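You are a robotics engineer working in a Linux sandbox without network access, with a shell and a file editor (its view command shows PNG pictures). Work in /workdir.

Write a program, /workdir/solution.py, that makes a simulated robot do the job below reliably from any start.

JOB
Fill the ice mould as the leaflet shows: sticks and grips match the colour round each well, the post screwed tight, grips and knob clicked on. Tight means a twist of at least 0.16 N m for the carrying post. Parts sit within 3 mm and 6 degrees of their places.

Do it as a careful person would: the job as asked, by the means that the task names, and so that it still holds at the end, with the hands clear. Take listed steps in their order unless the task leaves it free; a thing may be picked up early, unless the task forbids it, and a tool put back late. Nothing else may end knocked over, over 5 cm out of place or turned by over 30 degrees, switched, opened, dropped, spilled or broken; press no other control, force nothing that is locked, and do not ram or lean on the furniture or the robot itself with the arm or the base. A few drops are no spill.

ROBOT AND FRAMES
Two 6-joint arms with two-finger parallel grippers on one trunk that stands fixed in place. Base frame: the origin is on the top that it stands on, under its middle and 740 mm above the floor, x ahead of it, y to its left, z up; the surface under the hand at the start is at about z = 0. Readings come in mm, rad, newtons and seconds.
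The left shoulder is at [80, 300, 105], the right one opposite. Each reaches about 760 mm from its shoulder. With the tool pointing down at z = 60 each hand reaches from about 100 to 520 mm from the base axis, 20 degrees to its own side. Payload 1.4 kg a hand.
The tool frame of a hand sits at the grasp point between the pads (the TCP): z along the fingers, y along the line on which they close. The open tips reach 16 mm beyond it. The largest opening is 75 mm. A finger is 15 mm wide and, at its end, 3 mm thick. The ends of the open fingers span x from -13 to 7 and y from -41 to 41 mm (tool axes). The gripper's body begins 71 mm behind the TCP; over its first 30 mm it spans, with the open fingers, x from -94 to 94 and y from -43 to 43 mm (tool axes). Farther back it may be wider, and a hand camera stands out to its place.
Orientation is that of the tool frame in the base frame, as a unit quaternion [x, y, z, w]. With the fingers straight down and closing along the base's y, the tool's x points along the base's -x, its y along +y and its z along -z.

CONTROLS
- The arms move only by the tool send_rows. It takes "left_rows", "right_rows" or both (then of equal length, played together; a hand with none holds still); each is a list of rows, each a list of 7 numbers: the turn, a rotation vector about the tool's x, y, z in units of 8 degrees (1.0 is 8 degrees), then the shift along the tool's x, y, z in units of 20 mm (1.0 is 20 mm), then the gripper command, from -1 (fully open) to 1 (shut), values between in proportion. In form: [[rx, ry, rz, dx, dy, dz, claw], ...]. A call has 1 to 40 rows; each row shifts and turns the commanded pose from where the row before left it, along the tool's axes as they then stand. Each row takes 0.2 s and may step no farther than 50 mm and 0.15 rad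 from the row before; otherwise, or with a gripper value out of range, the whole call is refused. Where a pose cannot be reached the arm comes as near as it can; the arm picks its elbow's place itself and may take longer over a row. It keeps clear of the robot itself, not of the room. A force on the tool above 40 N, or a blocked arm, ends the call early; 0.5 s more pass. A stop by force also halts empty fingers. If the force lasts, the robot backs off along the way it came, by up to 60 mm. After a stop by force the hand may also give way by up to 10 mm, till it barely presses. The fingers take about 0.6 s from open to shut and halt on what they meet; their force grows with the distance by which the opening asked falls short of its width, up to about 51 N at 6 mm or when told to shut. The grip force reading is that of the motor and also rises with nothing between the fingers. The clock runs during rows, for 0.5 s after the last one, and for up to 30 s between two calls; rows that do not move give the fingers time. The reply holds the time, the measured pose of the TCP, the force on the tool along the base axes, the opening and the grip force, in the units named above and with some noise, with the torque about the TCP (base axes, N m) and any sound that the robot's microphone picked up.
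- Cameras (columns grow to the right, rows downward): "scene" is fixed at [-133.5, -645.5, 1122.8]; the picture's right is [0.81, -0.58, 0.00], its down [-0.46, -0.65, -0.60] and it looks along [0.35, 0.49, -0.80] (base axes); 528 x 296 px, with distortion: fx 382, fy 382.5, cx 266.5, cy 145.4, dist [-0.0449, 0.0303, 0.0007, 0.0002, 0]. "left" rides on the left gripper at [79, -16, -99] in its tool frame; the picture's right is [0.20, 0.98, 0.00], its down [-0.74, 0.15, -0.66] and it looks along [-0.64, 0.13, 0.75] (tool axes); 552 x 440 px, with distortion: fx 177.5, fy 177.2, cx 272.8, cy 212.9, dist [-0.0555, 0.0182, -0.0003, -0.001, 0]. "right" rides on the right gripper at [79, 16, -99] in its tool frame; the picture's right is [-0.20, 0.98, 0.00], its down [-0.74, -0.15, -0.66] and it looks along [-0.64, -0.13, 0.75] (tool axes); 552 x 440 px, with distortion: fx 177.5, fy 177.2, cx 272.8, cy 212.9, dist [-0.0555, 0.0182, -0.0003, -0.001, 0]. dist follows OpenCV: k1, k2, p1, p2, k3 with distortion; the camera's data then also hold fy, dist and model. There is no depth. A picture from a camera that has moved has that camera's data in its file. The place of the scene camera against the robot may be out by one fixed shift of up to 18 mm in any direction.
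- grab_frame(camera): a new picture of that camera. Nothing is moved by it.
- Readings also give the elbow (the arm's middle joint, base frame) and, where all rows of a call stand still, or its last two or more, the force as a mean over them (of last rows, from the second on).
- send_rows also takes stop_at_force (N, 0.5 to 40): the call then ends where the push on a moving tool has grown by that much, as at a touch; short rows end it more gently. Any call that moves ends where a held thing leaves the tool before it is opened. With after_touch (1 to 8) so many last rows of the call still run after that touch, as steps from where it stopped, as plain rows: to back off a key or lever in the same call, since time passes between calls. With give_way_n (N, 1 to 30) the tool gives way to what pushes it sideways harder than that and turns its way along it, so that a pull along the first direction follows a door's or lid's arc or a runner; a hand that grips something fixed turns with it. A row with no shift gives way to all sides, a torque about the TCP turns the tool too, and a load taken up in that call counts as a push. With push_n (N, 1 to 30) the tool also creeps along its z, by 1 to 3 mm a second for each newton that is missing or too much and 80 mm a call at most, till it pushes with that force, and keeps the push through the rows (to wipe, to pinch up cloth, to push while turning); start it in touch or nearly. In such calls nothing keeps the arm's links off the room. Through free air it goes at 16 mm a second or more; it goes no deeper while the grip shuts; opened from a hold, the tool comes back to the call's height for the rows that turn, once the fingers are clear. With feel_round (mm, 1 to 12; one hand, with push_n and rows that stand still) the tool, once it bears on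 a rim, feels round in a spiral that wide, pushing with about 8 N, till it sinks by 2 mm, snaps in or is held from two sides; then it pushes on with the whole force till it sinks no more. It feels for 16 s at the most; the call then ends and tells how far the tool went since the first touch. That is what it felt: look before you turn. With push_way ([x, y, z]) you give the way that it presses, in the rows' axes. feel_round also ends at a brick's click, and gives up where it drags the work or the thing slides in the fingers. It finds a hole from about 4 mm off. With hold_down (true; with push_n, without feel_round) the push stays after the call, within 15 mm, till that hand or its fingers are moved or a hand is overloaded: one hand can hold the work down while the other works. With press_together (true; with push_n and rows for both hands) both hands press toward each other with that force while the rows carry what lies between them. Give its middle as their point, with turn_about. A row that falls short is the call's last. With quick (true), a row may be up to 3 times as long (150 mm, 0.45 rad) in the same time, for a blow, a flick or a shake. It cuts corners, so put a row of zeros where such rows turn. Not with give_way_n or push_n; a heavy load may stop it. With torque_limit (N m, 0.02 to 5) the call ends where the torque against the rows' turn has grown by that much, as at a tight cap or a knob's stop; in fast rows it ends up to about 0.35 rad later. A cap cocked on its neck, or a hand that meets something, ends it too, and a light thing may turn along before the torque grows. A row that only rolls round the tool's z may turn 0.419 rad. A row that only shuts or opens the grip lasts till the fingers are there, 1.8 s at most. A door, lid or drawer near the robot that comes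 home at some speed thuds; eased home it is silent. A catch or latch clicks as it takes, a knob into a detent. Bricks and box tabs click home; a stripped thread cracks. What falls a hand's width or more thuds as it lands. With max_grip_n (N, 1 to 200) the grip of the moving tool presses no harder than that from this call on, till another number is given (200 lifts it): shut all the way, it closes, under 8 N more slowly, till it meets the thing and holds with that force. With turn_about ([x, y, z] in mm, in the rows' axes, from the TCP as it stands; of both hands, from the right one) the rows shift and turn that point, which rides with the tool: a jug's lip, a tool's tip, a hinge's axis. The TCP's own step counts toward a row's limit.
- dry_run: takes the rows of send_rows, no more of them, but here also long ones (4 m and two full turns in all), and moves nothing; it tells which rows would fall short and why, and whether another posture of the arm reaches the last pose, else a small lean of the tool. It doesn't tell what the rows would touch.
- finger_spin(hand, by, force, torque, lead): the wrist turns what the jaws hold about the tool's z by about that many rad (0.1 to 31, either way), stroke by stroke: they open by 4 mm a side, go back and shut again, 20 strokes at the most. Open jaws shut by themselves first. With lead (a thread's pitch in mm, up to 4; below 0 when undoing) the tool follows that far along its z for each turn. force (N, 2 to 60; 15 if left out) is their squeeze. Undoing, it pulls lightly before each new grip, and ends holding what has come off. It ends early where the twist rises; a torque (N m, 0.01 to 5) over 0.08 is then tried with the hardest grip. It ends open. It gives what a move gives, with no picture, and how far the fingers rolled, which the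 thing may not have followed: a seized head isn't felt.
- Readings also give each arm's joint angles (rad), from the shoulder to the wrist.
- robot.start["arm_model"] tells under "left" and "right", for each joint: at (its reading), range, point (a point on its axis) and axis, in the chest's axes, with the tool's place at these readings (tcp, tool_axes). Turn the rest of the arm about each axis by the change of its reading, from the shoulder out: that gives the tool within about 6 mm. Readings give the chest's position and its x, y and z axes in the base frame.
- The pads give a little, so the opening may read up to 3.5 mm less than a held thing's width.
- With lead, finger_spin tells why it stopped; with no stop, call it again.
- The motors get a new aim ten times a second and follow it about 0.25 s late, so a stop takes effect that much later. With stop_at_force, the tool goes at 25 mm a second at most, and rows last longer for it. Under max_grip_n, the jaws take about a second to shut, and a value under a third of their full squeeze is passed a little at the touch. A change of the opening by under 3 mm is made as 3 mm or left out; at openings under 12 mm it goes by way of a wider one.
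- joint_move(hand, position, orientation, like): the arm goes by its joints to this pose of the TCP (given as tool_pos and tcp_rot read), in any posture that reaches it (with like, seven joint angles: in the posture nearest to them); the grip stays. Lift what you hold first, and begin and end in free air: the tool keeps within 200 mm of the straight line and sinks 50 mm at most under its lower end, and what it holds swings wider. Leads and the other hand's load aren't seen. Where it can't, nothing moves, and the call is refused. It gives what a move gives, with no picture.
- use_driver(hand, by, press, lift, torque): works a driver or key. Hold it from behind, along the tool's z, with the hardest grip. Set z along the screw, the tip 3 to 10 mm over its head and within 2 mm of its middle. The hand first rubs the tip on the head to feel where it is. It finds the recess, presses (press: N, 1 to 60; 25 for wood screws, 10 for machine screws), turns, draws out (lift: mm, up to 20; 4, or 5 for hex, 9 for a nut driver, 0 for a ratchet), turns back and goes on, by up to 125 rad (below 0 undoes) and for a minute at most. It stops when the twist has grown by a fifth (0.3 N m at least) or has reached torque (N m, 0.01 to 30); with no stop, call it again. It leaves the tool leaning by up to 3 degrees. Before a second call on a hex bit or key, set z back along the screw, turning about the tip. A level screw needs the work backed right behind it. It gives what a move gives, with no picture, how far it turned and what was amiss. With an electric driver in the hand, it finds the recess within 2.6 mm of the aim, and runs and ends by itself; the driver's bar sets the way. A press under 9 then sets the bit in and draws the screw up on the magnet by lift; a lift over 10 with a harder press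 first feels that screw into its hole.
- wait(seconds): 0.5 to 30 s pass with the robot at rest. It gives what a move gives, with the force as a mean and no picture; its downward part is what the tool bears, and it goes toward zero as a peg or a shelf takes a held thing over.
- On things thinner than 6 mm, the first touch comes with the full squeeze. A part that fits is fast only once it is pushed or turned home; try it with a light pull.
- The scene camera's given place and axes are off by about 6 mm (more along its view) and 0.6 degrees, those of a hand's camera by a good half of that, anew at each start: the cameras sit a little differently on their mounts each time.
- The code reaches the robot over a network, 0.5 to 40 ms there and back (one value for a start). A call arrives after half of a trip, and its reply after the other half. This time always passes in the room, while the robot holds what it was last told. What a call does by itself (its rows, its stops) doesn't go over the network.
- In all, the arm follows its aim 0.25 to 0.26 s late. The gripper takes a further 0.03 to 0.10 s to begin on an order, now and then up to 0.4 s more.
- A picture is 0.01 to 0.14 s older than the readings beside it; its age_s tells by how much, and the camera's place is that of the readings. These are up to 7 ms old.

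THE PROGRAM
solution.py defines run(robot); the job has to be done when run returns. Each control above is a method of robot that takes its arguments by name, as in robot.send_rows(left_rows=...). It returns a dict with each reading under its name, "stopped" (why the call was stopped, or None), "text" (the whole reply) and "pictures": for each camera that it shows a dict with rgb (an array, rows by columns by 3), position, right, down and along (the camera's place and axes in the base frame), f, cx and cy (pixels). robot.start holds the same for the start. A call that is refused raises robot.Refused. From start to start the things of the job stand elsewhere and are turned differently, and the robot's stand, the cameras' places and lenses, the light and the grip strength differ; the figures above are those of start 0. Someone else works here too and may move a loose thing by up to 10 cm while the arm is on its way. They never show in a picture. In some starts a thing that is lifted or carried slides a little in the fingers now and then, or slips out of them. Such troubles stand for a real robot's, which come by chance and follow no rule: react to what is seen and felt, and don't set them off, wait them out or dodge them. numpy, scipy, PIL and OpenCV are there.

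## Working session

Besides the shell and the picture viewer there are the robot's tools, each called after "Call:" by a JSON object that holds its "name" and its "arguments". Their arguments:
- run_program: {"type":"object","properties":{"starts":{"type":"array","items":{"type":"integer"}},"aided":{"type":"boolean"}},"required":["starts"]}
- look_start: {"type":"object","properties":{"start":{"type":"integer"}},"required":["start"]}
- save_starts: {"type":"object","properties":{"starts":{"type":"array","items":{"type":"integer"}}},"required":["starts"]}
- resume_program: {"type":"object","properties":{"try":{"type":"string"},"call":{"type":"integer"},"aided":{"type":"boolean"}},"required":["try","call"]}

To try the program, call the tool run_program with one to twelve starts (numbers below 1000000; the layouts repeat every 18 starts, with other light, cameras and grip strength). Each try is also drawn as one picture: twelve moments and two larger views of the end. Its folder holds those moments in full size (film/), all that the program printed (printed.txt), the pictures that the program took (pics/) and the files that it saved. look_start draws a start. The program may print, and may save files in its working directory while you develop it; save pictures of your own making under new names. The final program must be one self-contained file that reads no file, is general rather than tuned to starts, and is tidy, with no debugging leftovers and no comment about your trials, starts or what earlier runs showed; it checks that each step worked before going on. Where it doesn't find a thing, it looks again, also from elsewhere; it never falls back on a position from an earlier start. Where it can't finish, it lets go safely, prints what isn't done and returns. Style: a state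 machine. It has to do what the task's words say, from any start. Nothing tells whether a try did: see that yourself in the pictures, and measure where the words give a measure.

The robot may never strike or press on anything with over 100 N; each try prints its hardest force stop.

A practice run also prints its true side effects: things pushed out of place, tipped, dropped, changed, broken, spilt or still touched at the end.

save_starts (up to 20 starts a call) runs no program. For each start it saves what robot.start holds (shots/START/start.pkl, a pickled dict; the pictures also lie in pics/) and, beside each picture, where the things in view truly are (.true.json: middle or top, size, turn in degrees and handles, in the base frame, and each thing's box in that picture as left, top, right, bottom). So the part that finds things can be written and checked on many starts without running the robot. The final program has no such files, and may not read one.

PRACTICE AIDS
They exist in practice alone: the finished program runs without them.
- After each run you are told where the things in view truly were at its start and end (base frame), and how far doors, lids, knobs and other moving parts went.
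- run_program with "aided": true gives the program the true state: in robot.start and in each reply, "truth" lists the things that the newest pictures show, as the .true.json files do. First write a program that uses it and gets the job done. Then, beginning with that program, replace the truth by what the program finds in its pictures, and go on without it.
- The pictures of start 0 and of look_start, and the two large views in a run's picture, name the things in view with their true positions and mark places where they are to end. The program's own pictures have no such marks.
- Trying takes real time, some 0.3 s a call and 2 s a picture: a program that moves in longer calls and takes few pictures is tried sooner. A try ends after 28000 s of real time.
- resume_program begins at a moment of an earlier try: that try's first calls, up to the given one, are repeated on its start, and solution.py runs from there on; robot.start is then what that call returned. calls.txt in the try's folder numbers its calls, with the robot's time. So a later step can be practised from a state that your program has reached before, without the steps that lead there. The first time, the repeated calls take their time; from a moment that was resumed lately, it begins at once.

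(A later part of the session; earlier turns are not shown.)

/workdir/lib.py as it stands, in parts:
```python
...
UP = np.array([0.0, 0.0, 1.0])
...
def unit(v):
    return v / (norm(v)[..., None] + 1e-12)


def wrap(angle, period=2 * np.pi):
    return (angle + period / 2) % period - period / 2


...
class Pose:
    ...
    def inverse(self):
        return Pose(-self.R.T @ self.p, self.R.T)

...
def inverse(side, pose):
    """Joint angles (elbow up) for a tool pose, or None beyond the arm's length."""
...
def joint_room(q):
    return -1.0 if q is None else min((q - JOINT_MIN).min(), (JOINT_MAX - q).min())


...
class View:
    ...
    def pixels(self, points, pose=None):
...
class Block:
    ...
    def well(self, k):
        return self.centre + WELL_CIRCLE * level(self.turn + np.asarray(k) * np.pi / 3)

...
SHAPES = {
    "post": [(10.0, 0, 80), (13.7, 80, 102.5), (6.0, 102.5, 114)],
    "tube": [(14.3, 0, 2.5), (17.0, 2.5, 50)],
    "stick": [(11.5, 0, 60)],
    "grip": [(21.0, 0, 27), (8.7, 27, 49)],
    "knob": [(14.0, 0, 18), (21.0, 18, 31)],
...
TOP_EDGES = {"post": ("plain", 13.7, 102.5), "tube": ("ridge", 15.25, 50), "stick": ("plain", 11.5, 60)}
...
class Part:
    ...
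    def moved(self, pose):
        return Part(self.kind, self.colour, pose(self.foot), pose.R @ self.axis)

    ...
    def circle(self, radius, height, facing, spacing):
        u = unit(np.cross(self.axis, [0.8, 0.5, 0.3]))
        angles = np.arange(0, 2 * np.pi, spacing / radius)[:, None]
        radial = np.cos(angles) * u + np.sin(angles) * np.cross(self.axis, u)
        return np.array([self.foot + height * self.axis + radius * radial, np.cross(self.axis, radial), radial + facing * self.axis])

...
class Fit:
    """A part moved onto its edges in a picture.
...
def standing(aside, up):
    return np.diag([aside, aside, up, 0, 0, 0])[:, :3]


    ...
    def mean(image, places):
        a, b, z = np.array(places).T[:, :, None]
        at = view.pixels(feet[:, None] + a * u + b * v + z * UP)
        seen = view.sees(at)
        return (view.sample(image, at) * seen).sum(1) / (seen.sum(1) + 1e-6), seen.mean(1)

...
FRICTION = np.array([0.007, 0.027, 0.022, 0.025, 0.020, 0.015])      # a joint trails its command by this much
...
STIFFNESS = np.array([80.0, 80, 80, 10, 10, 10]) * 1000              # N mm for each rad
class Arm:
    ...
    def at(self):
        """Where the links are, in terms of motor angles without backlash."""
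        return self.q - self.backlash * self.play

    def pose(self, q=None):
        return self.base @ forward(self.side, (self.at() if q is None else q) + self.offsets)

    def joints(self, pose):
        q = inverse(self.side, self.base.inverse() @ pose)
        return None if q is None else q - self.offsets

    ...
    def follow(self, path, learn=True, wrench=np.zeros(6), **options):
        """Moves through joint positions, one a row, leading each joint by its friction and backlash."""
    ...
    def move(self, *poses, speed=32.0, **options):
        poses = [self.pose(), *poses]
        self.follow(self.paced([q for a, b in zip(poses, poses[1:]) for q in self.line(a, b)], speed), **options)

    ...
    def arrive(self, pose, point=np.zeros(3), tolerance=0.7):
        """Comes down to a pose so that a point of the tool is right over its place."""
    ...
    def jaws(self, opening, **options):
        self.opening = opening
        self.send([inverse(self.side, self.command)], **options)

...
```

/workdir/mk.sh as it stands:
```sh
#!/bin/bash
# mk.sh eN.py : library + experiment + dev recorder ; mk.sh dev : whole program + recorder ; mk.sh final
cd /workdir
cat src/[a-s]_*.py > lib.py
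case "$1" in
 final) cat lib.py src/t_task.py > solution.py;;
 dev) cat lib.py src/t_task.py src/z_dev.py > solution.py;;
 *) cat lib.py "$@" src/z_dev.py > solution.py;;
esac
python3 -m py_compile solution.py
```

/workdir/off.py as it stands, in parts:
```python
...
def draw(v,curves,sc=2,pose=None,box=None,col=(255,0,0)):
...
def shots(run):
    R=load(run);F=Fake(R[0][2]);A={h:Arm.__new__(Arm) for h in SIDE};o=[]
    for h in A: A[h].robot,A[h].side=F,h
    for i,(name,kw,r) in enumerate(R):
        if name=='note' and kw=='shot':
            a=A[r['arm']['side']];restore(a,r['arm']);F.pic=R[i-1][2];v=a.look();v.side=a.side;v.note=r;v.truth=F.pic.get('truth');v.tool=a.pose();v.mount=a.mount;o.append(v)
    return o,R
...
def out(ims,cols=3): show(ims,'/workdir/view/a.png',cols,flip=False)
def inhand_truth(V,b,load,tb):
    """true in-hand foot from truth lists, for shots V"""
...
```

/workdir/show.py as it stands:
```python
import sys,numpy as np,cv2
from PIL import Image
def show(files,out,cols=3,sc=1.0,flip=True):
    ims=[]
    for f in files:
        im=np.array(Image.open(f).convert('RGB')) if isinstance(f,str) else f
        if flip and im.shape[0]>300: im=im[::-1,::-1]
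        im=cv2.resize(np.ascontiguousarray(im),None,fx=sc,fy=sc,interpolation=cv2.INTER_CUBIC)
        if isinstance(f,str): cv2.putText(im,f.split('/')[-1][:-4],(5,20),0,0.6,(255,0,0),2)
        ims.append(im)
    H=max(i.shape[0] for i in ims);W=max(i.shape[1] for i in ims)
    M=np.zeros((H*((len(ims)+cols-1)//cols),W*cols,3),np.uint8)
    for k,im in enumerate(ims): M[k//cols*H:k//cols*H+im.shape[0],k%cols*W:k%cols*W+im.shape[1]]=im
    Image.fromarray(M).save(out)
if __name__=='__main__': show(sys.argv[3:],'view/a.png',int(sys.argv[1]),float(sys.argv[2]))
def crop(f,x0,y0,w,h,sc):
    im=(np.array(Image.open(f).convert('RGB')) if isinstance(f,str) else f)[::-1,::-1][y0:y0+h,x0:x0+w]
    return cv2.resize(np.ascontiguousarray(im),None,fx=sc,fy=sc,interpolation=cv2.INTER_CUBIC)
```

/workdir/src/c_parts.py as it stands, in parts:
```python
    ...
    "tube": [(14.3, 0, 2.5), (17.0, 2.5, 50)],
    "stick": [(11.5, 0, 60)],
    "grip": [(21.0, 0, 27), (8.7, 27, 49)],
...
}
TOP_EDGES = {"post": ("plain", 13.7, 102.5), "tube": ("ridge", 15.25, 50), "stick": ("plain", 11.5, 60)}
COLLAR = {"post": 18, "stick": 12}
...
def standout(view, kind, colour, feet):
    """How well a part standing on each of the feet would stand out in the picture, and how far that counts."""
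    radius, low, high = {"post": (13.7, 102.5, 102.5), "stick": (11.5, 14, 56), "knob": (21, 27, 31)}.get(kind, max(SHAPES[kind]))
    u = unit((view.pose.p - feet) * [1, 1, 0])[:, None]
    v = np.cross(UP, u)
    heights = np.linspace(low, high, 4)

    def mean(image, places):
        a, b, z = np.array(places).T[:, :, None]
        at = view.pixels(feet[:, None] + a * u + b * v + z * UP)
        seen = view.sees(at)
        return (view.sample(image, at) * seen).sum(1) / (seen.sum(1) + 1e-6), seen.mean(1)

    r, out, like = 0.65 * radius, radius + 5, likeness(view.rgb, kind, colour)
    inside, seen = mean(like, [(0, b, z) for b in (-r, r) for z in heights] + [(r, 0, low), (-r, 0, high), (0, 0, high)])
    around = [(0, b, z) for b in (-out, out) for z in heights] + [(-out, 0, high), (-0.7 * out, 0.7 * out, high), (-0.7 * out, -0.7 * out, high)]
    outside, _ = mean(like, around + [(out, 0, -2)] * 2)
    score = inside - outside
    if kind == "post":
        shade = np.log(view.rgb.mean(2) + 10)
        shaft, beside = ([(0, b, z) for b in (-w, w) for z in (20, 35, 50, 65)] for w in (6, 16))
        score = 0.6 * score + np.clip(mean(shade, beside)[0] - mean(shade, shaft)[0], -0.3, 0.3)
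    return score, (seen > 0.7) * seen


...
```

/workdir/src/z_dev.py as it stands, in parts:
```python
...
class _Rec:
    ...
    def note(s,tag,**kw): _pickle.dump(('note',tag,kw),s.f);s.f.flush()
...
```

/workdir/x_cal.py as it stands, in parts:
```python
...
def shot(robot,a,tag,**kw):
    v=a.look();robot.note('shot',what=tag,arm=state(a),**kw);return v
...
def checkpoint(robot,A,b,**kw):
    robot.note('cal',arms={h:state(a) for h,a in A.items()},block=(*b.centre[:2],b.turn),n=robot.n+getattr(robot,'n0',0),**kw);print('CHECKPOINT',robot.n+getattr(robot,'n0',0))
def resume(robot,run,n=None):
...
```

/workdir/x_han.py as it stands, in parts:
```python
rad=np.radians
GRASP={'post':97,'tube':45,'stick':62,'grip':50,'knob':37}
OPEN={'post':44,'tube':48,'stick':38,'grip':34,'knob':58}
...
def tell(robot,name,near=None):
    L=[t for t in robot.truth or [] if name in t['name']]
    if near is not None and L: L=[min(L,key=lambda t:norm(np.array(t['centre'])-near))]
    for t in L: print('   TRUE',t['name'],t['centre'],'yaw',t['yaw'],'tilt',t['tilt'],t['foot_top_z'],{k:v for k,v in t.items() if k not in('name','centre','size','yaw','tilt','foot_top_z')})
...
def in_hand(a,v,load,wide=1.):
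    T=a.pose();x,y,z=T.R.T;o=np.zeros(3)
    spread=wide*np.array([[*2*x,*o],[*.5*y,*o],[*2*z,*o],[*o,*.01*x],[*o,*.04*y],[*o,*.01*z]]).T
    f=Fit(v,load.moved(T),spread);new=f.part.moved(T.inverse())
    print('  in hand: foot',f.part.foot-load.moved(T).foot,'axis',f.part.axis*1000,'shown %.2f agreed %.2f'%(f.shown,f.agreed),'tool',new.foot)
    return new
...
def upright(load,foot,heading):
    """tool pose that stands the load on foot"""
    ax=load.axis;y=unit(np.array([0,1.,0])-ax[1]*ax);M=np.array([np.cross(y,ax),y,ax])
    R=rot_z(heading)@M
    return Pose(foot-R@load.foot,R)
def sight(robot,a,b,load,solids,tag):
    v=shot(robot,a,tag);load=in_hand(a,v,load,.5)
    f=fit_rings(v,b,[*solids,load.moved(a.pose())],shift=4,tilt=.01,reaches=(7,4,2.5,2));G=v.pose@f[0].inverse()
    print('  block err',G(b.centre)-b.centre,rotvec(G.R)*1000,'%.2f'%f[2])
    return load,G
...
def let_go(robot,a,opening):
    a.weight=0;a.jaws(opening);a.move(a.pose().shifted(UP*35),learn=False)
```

```bash
cd /workdir; cat runs/014_start0/log.txt
```

```text
[ -0.12   0.32 -19.36] [1.9 0.8 7.2]
   TRUE mould tube [346.0, 52.0, 35.0] yaw -131.0 tilt 0 [10.0, 60.0] {}
green stick
hover fit [ 3.59  1.38 -0.89] 1.00 0.82
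err [ 0.8   0.05 -0.55]
around fit [ 2.08  0.25 -0.12] 1.00 0.80
closed p [397.77 184.28  64.49] dq [ -8.39  17.01  19.59 -22.15 -15.95 -11.76] F [-1.3 -1.4  4.4] T [0.12 0.11 0.13] gap 20.0 51.1
lift err [-1.17 -0.03 -0.94]
lifted p [396.6  184.26  98.55] dq [ -3.77 -33.15 -19.15  14.5   -4.08   0.64] F [ 0.8 -0.5 -5.2] T [-0.02 -0.13  0.01] gap 20.0 50.6
  in hand: foot [-1.08  0.12 -0.06] axis [ 38.23   7.54 999.24] shown 0.60 agreed 0.81 tool [22.79  0.17 57.2 ]
   TRUE cucumber stick [395.0, 186.0, 68.0] yaw -90.0 tilt 1 [38.0, 98.0] {}
  in hand: foot [-1.08  1.   -0.27] axis [ 17.94 -13.05 999.75] shown 0.61 agreed 0.86 tool [24.25  0.21 56.87]
  block err [-0.13  0.21  0.76] [-4.16  0.59 -0.97] 1.00
  in hand: foot [-0.34  0.4   0.18] axis [  9.88  -5.25 999.94] shown 0.62 agreed 0.78 tool [24.65  0.28 56.48]
  block err [0.15 1.01 0.16] [-0.54 -0.28  0.6 ] 0.99
miss [-1.61  1.    2.49]
  in hand: foot [ 0.13 -0.23 -0.01] axis [  3.66   1.55 999.99] shown 0.62 agreed 0.95 tool [24.43  0.2  56.6 ]
  block err [0.45 0.76 0.52] [-2.69 -0.4   0.72] 1.00
miss [-0.82 -0.49  2.95]
   TRUE cucumber stick [341.0, 54.0, 94.0] yaw -132.0 tilt 3 [64.0, 125.0] {}
(26, 17) [ 0.21 -0.29 17.12] [-0.4 -0.3  3.1]
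(8, -1) [ 0.36 -1.   -0.62] [1.2 0.4 2.2]
(-8, -12) [  1.24  -1.69 -10.86] [0.7 0.7 3.7]
   TRUE cucumber stick [343.0, 53.0, 51.0] yaw -132.0 tilt 3 [20.0, 81.0] {}
   TRUE cucumber stick [345.0, 52.0, 44.0] yaw -132.0 tilt 0 [14.0, 74.0] {}
hover fit [ 1.25 -1.84 -0.11] 0.86 0.73
err [-3.31 -0.05  1.68]
around fit [ 1.6   0.07 -0.12] 0.64 0.71
closed p [ 317.32 -261.08   58.4 ] dq [ -3.09  30.54  28.66 -43.79 -12.24 -10.18] F [-1.9  0.8 11.6] T [-0.18  0.24 -0.08] gap 16.2 51.1
lift err [-0.71  0.01 -0.31]
lifted p [ 316.61 -261.06   93.09] dq [  1.57 -15.47 -26.9   24.24  -0.19   1.52] F [ 1.2  0.5 -5.6] T [-0.02 -0.15 -0.04] gap 16.2 51.1
  in hand: foot [1.34 0.18 0.97] axis [-21.84  -5.83 999.74] shown 0.75 agreed 0.91 tool [20.86 -0.22 49.53]
   TRUE green grip [325.0, -259.0, 63.0] yaw -90.0 tilt 1 [38.0, 87.0] {}
  in hand: foot [ 0.11  0.11 -0.15] axis [   1.14    0.1  1000.  ] shown 0.73 agreed 0.84 tool [20.78 -0.23 49.74]
  block err [0.15 0.76 0.99] [-0.97  2.17 -0.32] 0.97
  in hand: foot [ 0.04 -0.13  0.04] axis [  -0.49    2.78 1000.  ] shown 0.73 agreed 0.78 tool [20.83 -0.35 49.67]
  block err [-0.07  0.65  1.01] [-0.93  1.17  0.06] 0.98
miss [-0.22  0.48 -1.21]
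   TRUE green grip [345.0, 51.0, 99.0] yaw -51.0 tilt 2 [74.0, 124.0] {}
CHECKPOINT 89
41 [ 0.31  2.1  39.44] [5.8 8.1 2.9]
33 [ 0.14  1.65 31.22] [5.6 7.7 3. ]
25 [ 1.33  1.05 23.9 ] [6.9 7.5 2.9]
17 [ 2.36  3.04 21.42] [6.1 7.3 5.1]
   TRUE green grip [347.0, 53.0, 77.0] yaw -51.0 tilt 1 [52.0, 102.0] {}
4 [ 2.06  2.66 21.04] [ 0.4 -0.3  2.7] None
8 [ 1.37  1.91 20.21] [3.3 2.9 7.9] None
12 [ 1.3   1.81 20.  ] [-2.1 -3.4  7.1] None
16 [ 0.53  1.67 18.78] [-3.5 -3.3 11.6] None
20 [-0.97  0.5  18.27] [-0.2 -1.1 13.1] None
   #51 send_rows: None ['heard: snap']
25 [-1.71 -0.46 16.3 ] [-2.4 -2.5 17.1] None
30 [-3.18 -2.34 12.8 ] [-2.3 -3.  19.9] None
   TRUE green grip [347.0, 53.0, 75.0] yaw -51.0 tilt 1 [50.0, 100.0] {}
15 [-0.19  1.36 17.51] [ 0.7  0.5 10.4]
0 [ 2.74  2.63 20.92] [ 0.5  0.  -3.2]
-4 [ 3.    3.05 25.69] [5.8 7.4 2.8]
-8 [ 3.2   3.3  26.05] [-5.3 -6.5 -5.4]
   TRUE green grip [347.0, 53.0, 80.0] yaw -51.0 tilt 0 [56.0, 105.0] {}
   TRUE mould tube [347.0, 53.0, 40.0] yaw -130.0 tilt 0 [15.0, 65.0] {}
```

```bash
cd /workdir
cat > g7.py <<'E'
from off import *
V,R=shots('014')
b=Block(*V[0].note['block'])
ims=[]
for i,v in enumerate(V):
    print(i,v.note['what'],v.side,v.tool.p)
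for i in (1,2,3,6,7,8):
    v=V[i];c=v.pixels(v.tool([14,0,25]) if i not in (1,8) else v.tool([30,0,60]))
    ims.append(draw(v,[],6,box=(c[0],c[1],80,110)))
out(ims,3)
print([k for k in R[-3][2]]);print([r for n,k,r in R if n=='send_rows' and 'snap' in r['text']][0]['text'][-200:], [list(r) for n,k,r in R if n=='send_rows' and 'snap' in r['text']])
E
python3 g7.py
```

```text
0 tube left [342.14  48.38  80.57]
1 hover left [390.02 181.89 102.86]
2 around left [397.73 184.34  64.55]
3 held left [396.6  184.26  98.55]
4 over left [339.29  51.77 141.96]
5 near left [338.82  51.61 124.23]
6 near left [339.49  50.35 124.92]
7 stickin left [341.22  49.14  81.1 ]
8 stick left [341.1   48.98 115.57]
9 hover right [ 316.27 -261.22   96.06]
10 around right [ 314.12 -261.43   55.57]
11 held right [ 316.61 -261.06   93.09]
12 over right [340.33  48.23 148.85]
13 near right [340.28  49.72 128.59]
14 gripon right [342.21  51.46 106.17]
15 pushed right [337.9   47.42  97.62]
16 pulled right [342.51  51.43 110.77]
['side', 'path', 'ways', 'lag', 'q0', 'q', 'at', 'qc', 'weight', 'learn', 'kw']
1, -191.0, 341.1]
right joints allow a turn about the tool's z of: [2.094, -2.094]
chest position: [0.1, -0.0, 105.0]
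chest axes: [[1.0, 0.0, 0.0002], [0.0, 1.0, 0.0], [-0.0002, 0.0, 1.0]]
heard: snap [['stopped', 'text', 'time', 'left_tool_pos', 'left_tcp_rot', 'left_contact_force', 'left_torque', 'left_finger_gap', 'left_finger_force', 'left_joint angles', 'left_elbow', 'right_tool_pos', 'right_tcp_rot', 'right_contact_force', 'right_torque', 'right_finger_gap', 'right_finger_force', 'right_joint angles', 'right_elbow', "right joints allow a turn about the tool's z of", 'chest position', 'chest axes', 'heard', 'truth', 'pictures']]
```

View /workdir/view/a.png

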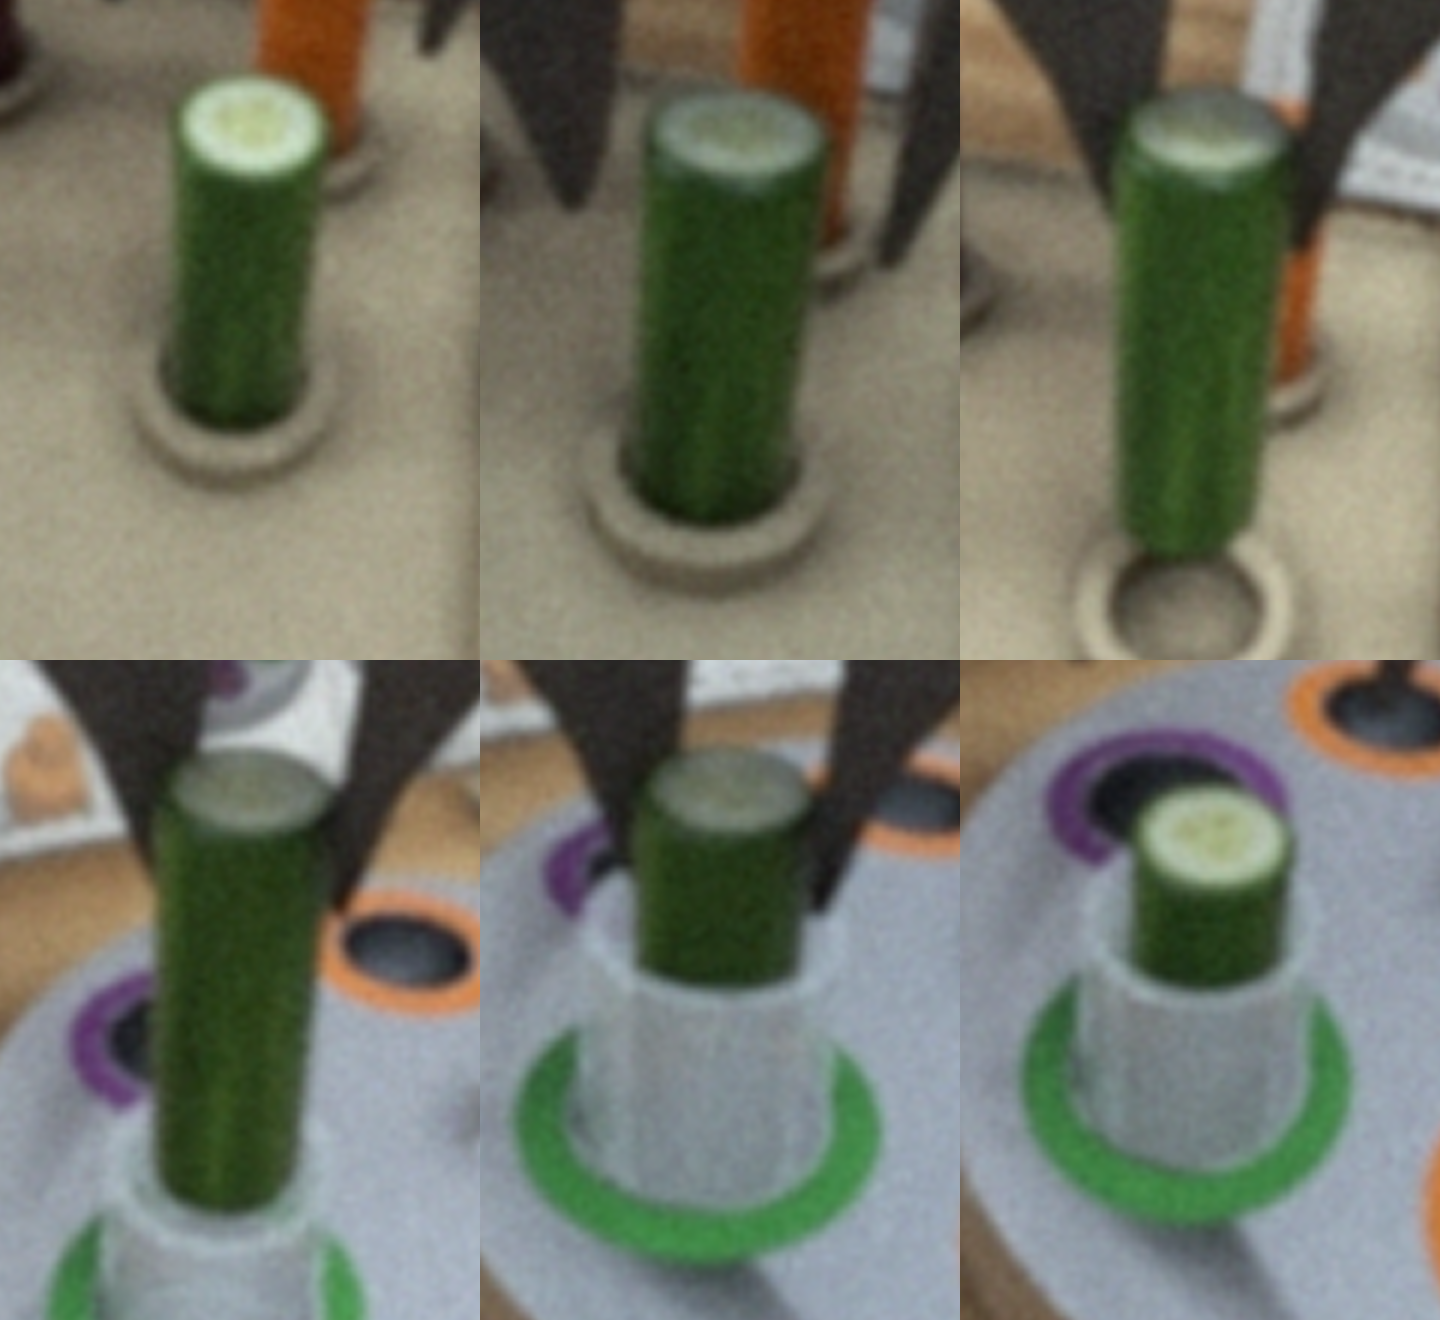

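```bash
cd /workdir && cat > g8.py <<'E'
from off import *
import lib
V,R=shots('014')
b=Block(*V[0].note['block'])
ld=Part('stick','green',[24.4,.2,56.6],[-.40,0,-.916])
tube=Part('tube',None,b.well(1)-20*UP)
C=inhand_truth(V[4:8],b,ld,None);print(C,C.mean(0))
for v in V[4:9]: print([ (t['centre'],t['tilt'],t['foot_top_z']) for t in v.truth if 'stick' in t['name'] and t['centre'][2]>40], v.tool.R.T@UP)
for rt,ct,cb,r in ((11.5,.01,.01,11.5),(10,1.5,2,11.5),(10,1.5,3,11.5),(9.6,2,2,11.5),(10,1.5,2,11.2),(9.6,2,3,11.5)):
    lib.SHAPES['stick']=[(r-cb,0,cb),(r,cb,60-ct),(rt,60-ct,60)];lib.TOP_EDGES['stick']=('plain',rt,60)
    print('==',rt,ct,cb,r)
    for v in V[3:7]:
        T=v.tool;x,y,z=T.R.T;o=np.zeros(3)
        spread=np.array([[*4*x,*o],[*.5*y,*o],[*4*z,*o],[*o,*.01*x],[*o,*.06*y],[*o,*.01*z]]).T
        f=Fit(v,Part('stick','green',C.mean(0)-30*unit(np.array([-.37,0,-.93])),[-.37,0,-.93]).moved(T),spread);n=f.part.moved(T.inverse());print('  ',n.foot+30*n.axis-C.mean(0),f.part.axis*1000,'%.2f %.2f'%(f.shown,f.agreed))
    for v in V[1:3]:
        f=Fit(v,Part('stick','green',[394,184,4.5]),standing(4,4),[],12,(7,5,3,2));print('   standing',f.part.foot,'%.2f'%f.agreed)
E
python3 g8.py
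```

```text
[[16.64  0.86 26.  ]
 [16.32  0.92 25.62]
 [16.4  -0.02 26.06]
 [16.6   0.26 25.19]] [16.49  0.51 25.72]
[([341.0, 57.0, 111.0], 2, [81.0, 142.0])] [-0.4   0.01 -0.92]
[([341.0, 56.0, 94.0], 3, [63.0, 125.0])] [-0.42  0.01 -0.91]
[([341.0, 54.0, 94.0], 3, [64.0, 125.0])] [-0.42  0.01 -0.91]
[([343.0, 53.0, 51.0], 3, [20.0, 81.0])] [-0.42  0.01 -0.91]
[([345.0, 52.0, 44.0], 0, [14.0, 74.0])] [-0.42  0.01 -0.91]
== 11.5 0.01 0.01 11.5
   [-4.32 -0.31  2.58] [ 47.62   9.53 998.82] 0.69 0.83
   [-3.88 -0.11  2.4 ] [  9.86  -6.38 999.93] 0.69 0.90
   [-2.99 -0.32  1.23] [ -0.81   4.75 999.99] 0.69 0.90
   [-3.5  -0.22  1.77] [-10.13  12.19 999.87] 0.69 0.95
   standing [401.34 184.9   -0.84] 0.88
   standing [399.86 184.68   2.47] 0.80
== 10 1.5 2 11.5
   [-4.44 -0.19  4.34] [ 54.49  10.04 998.46] 0.61 0.76
   [-1.29  0.03 -1.66] [-16.78   8.57 999.82] 0.60 0.72
   [-0.69  0.12 -2.4 ] [-32.43  22.29 999.23] 0.60 0.66
   [-1.06  0.12 -1.85] [-36.12  23.61 999.07] 0.60 0.66
   standing [398.19 184.53   1.95] 0.78
   standing [400.49 184.57   1.67] 0.93
== 10 1.5 3 11.5
   [-4.36 -0.24  4.22] [ 56.83   7.79 998.35] 0.60 0.69
   [-0.72 -0.08 -2.12] [ -9.42   1.74 999.95] 0.59 0.67
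   [ 0.    0.04 -3.13] [-27.73  18.71 999.44] 0.59 0.67
   [-0.26  0.09 -2.79] [-33.37  20.69 999.23] 0.59 0.66
   standing [398.15 184.51   1.98] 0.79
   standing [400.35 184.54   1.76] 0.93
== 9.6 2 2 11.5
   [-4.43 -0.07  5.67] [ 75.75  11.86 997.06] 0.62 0.78
   [-1.5  -0.03 -1.04] [-17.47   6.8  999.82] 0.60 0.66
   [-0.36  0.05 -3.07] [-43.48  29.05 998.63] 0.60 0.68
   [-3.56  0.04  4.66] [  9.8   -5.18 999.94] 0.61 0.79
   standing [397.39 184.43   2.64] 0.76
   standing [400.52 184.58   1.57] 0.90
== 10 1.5 2 11.2
   [-3.9  -0.34  2.69] [ 40.45   7.56 999.15] 0.61 0.75
   [-2.82 -0.28  2.31] [ 20.66 -19.12 999.6 ] 0.60 0.77
   [-0.84 -0.15 -2.  ] [-23.38  14.97 999.61] 0.61 0.68
   [-1.21 -0.29 -1.42] [-29.47  20.47 999.36] 0.60 0.67
   standing [397.18 184.35   2.84] 0.88
   standing [398.4  184.25   2.95] 0.93
== 9.6 2 3 11.5
   [-4.19 -0.08  6.08] [ 93.78  12.52 995.51] 0.63 0.80
   [-3.25 -0.03  4.49] [ 38.71 -36.57 998.58] 0.62 0.73
   [ 0.18  0.01 -3.61] [-39.6   24.69 998.91] 0.60 0.64
   [ 0.1   0.08 -3.52] [-44.83  28.26 998.59] 0.60 0.67
   standing [397.3  184.37   2.72] 0.75
   standing [400.33 184.52   1.69] 0.88
```

```bash
cd /workdir && cat > g8.py <<'E'
from off import *
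import lib
V,R=shots('014')
ax=unit(np.array([-.368,0,-.93]));mid=np.array([16.5,.2,25.7]);ld=Part('stick','green',mid-30*ax,ax)
ims=[]
for v,e in ((V[2],Part('stick','green',[392.4,184.2,4.5])),(V[3],ld.moved(V[3].tool)),(V[6],ld.moved(V[6].tool))):
    c=v.pixels(e.foot+32*e.axis)
    ims.append(draw(v,[e.circle(10.6,58.5,0,2)[0],e.circle(9.3,60,0,2)[0],e.circle(10.6,2,0,2)[0],e.circle(8.6,0,0,2)[0]],10,box=(c[0],c[1],50,100),col=None))
out(ims,3)
for rt,ct,cb,r in ((10.6,.01,.01,10.6),(9.3,1.5,2,10.6),(9.8,1,2,10.6),(9.3,1.5,2,10.9),(9.8,1,2,10.9)):
    lib.SHAPES['stick']=[(r-cb,0,cb),(r,cb,60-ct),(rt,60-ct,60)];lib.TOP_EDGES['stick']=('plain',rt,60);ld=Part('stick','green',mid-30*ax,ax)
    print('==',rt,ct,cb,r)
    for v in V[3:7]:
        T=v.tool;x,y,z=T.R.T;o=np.zeros(3)
        spread=np.array([[*4*x,*o],[*.5*y,*o],[*4*z,*o],[*o,*.01*x],[*o,*.012*y],[*o,*.01*z]]).T
        f=Fit(v,ld.moved(T),spread);n=f.part.moved(T.inverse());print('  ',n.foot+30*n.axis-mid,(n.axis-ax)*1000,'%.2f %.2f'%(f.shown,f.agreed))
    for v in V[1:3]:
        f=Fit(v,Part('stick','green',[392.4,184,4.5]),standing(4,4),[],12,(7,5,3,2));print('   standing',f.part.foot-[392.4,184.2,4.5],'%.2f'%f.agreed)
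E
python3 g8.py
```

```text
== 10.6 0.01 0.01 10.6
   [-1.41 -0.56 -2.05] [-11.23  11.97   4.6 ] 0.69 0.87
   [-1.61 -0.37 -1.42] [-10.55  13.26   4.34] 0.69 0.94
   [-0.8  -0.59 -2.27] [-13.77  13.55   5.67] 0.69 0.91
   [-1.6  -0.37 -1.31] [-11.91  13.37   4.9 ] 0.69 0.95
   standing [ 4.2  -0.13 -1.12] 0.80
   standing [ 1.24 -0.52  1.56] 0.80
== 9.3 1.5 2 10.6
   [-1.96 -0.52 -1.16] [-1.13  6.69  0.47] 0.61 0.76
   [-0.11 -0.77 -3.09] [-7.55  7.27  3.05] 0.61 0.88
   [-0.1  -0.66 -3.28] [-4.05  6.55  1.64] 0.61 0.79
   [ 0.   -0.7  -3.26] [-4.3   8.05  1.75] 0.61 0.88
   standing [ 0.89 -0.53  1.79] 0.85
   standing [ 1.6  -0.62  0.95] 0.94
== 9.8 1 2 10.6
   [-2.06 -0.49 -1.29] [-3.04  7.97  1.24] 0.59 0.82
   [-0.07 -0.76 -3.18] [-11.1   10.16   4.52] 0.60 0.89
   [-0.09 -0.68 -3.27] [-8.85  9.77  3.6 ] 0.60 0.79
   [ 0.04 -0.72 -3.36] [-8.17 10.2   3.33] 0.60 0.89
   standing [ 2.02 -0.4   0.81] 0.82
   standing [ 1.56 -0.6   1.12] 0.88
== 9.3 1.5 2 10.9
   [-3.04 -0.24  0.64] [-2.07  6.56  0.85] 0.60 0.72
   [-0.63 -0.61 -2.08] [-9.76  5.94  3.94] 0.61 0.81
   [-0.03 -0.24 -3.49] [-0.61  4.83  0.25] 0.61 0.64
   [-0.66 -0.48 -1.66] [-9.57  9.08  3.89] 0.61 0.78
   standing [ 1.91 -0.34  0.89] 0.75
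   standing [ 3.29 -0.42 -0.06] 0.91
== 9.8 1 2 10.9
   [-3.39 -0.24  0.31] [ 0.54  4.68 -0.2 ] 0.58 0.77
   [-0.51 -0.63 -2.58] [-11.26   7.04   4.56] 0.59 0.86
   [-0.72 -0.38 -2.54] [-6.23  7.05  2.52] 0.59 0.75
   [-0.42 -0.52 -2.78] [-6.89  7.81  2.79] 0.59 0.85
   standing [ 3.04 -0.21 -0.09] 0.81
   standing [ 3.44 -0.37 -0.03] 0.90
```

View /workdir/view/a.png

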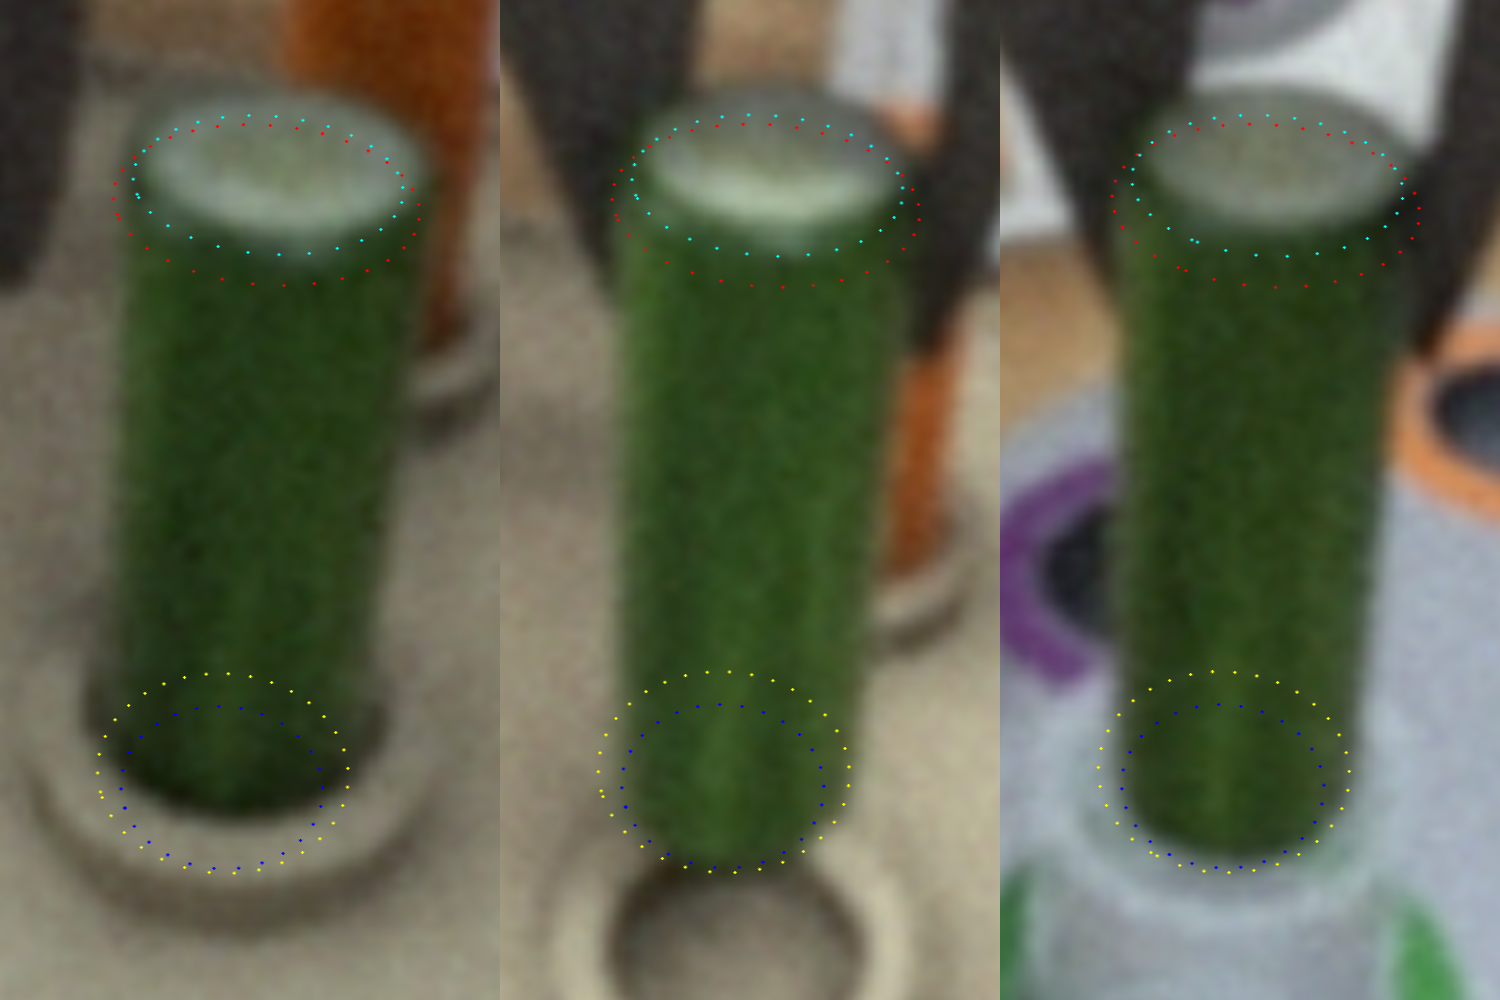

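```bash
cd /workdir && sed -i 's/"stick": \[(11.5, 0, 60)\]/"stick": [(8.8, 0, 2.5), (10.7, 2.5, 60), (9.3, 60, 61.5)]/; s/"stick": ("plain", 11.5, 60)/"stick": ("plain", 9.3, 61.5)/; s/"stick": (11.5, 14, 56)/"stick": (10.7, 14, 56)/' src/c_parts.py && sed -i "s/'grip':50/'grip':54/; s/\[\*o,\*.04\*y\]/[*o,*.012*y]/" x_han.py && cat > e12.py <<'E'
def run(robot):
    A,b=resume(robot,'010_start0');d=robot.saved;a=A['right'];load=Part('post',None,*d['load']);G=Pose(*d['G']);C=G(b.centre);blk=(*b.centre[:2],b.turn)
    load.foot+=1.5*load.axis
    a.lag={1:FRICTION.copy(),-1:FRICTION.copy()};a.weight=2.
    rel=lambda:G.inverse()(a.pose()(load.foot))-b.centre
    H=[h for h in np.arange(-2,3.2,.05) if min(joint_room(a.joints(upright(load,C+UP*z,h))) for z in (0,20))>.08];hi,lo=max(H),min(H);print('headings',lo,hi)
    a.move(upright(load,C+UP*26,d['hd']),*[upright(load,C+UP*26,h) for h in np.linspace(d['hd'],hi,4)[1:]])
    load,G=sight(robot,a,b,load,[],'over');C=G(b.centre)
    a.arrive(upright(load,C+UP*18,hi),load.foot,1.2);print(rel());tell(robot,'post')
    a.follow([a.joints(upright(load,C+UP*z,hi)) for z in (10,6)],learn=False);print('down',rel(),a.force)
    z=rel()[2];total=0
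    def twist(h):
        g=lambda h:a.joints(upright(load,C+UP*z,h));dq=(g(h-.01)-g(h+.01))/.02
        e=inverse('right',a.command)-a.q
        return (STIFFNESS*(e-FRICTION*np.sign(dq)))@dq/1000,wrap(h-np.arctan2(-a.pose().R[0,1],a.pose().R[1,1]))
    for stroke in range(8):
        hs=np.linspace(hi,lo,7);stop=False
        for h0,h1 in zip(hs,hs[1:]):
            z=min(z,rel()[2])
            a.follow([a.joints(upright(load,C+UP*(z-2),h)) for h in np.linspace(h0,h1,4)[1:]],learn=False);total+=h0-h1
            t,lag=twist(h1);print(stroke,'%.2f'%total,rel(),'twist %.2f lag %.3f'%(t,lag),'F',a.force,'T',a.reply['right_torque'])
            if lag<-.05: stop=True;break
        shot(robot,a,'stroke',block=blk);tell(robot,'post');tell(robot,'block')
        if stop: break
        a.weight=0;a.jaws(38)
        a.follow([a.joints(upright(load,C+UP*z,h)) for h in np.linspace(lo,hi,9)[1:]]);print('back',rel())
        a.jaws(0);print('regrip',rel(),a.gap)
        if stroke==0: checkpoint(robot,A,b,load=(load.foot,load.axis),G=(G.p,G.R),hi=hi,lo=lo)
    for h in (h1-.15,h1-.3):
        a.follow([a.joints(upright(load,C+UP*(z-2),h))]*2,learn=False);t,lag=twist(h);print('over',rel(),'twist %.2f lag %.3f'%(t,lag),'F',a.force,'T',a.reply['right_torque'])
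    shot(robot,a,'stroke',block=blk);tell(robot,'post');tell(robot,'block')
    a.follow([a.at()],learn=False);let_go(robot,a,44)
    checkpoint(robot,A,b)
E
./mk.sh x_cal.py x_han.py e12.py
```

```text
(no output)
```

Call:
{"name": "resume_program", "arguments": {"try": "010_start0", "call": 47, "aided": true}}

```text
start 0: the program ran to its end; ended at 259 s after 89 calls; force stops 0; side effects: none; picture: runs/015_start0/film.png
truly, at the start (base frame, mm): freezer block middle [353.0, -12.0, 22.0], turned -84.0 degrees; mould tube middle [262.0, 335.0, 29.0], turned -90.0 degrees; cucumber stick middle [397.0, 185.0, 34.0], turned -90.0 degrees; mould tube middle [262.0, 260.0, 29.0], turned -90.0 degrees; carrot stick middle [397.0, 335.0, 34.0], turned -90.0 degrees; mould tube middle [262.0, 185.0, 29.0], turned -90.0 degrees; beetroot stick middle [457.0, 260.0, 34.0], turned -90.0 degrees; mould tube middle [322.0, 335.0, 29.0], turned -90.0 degrees; cucumber stick middle [457.0, 335.0, 34.0], turned -90.0 degrees; mould tube middle [322.0, 260.0, 29.0], turned -90.0 degrees; carrot stick middle [457.0, 185.0, 34.0], turned -90.0 degrees; mould tube middle [322.0, 185.0, 29.0], turned -90.0 degrees; beetroot stick middle [397.0, 260.0, 34.0], turned -90.0 degrees; carrying post middle [444.0, -209.0, 61.0], turned -90.0 degrees; carrying knob middle [443.0, -304.0, 20.0], turned -90.0 degrees; green grip middle [323.0, -258.0, 29.0], turned -90.0 degrees
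truly, at the end (base frame, mm): freezer block middle [353.0, -12.0, 22.0], turned -84.0 degrees; mould tube middle [262.0, 335.0, 29.0], turned -90.0 degrees; cucumber stick middle [397.0, 185.0, 34.0], turned -90.0 degrees; mould tube middle [262.0, 260.0, 29.0], turned -90.0 degrees; carrot stick middle [397.0, 335.0, 34.0], turned -90.0 degrees; mould tube middle [262.0, 185.0, 29.0], turned -90.0 degrees; beetroot stick middle [457.0, 260.0, 34.0], turned -90.0 degrees; mould tube middle [322.0, 335.0, 29.0], turned -90.0 degrees; cucumber stick middle [457.0, 335.0, 34.0], turned -90.0 degrees; mould tube middle [322.0, 260.0, 29.0], turned -90.0 degrees; carrot stick middle [457.0, 185.0, 34.0], turned -90.0 degrees; mould tube middle [322.0, 185.0, 29.0], turned -90.0 degrees; beetroot stick middle [397.0, 260.0, 34.0], turned -90.0 degrees; carrying post middle [353.0, -12.0, 86.0], turned 75.0 degrees; carrying knob middle [443.0, -304.0, 20.0], turned -90.0 degrees; green grip middle [323.0, -258.0, 29.0], turned -90.0 degrees
 q in self.line(a, b)], speed), **options)
                                                                         ~~~~~~~~~^^^^^^
  File "solution.py", line 692, in line
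    raise Trouble("a pose is out of the %s arm's reach" % self.side)
<run_path>.Trouble: a pose is out of the right arm's reach

{'send_rows': (79, 689), 'grab_frame': (10, 17)} first 15
real 707 s, cpu 1 s, 89 calls
```

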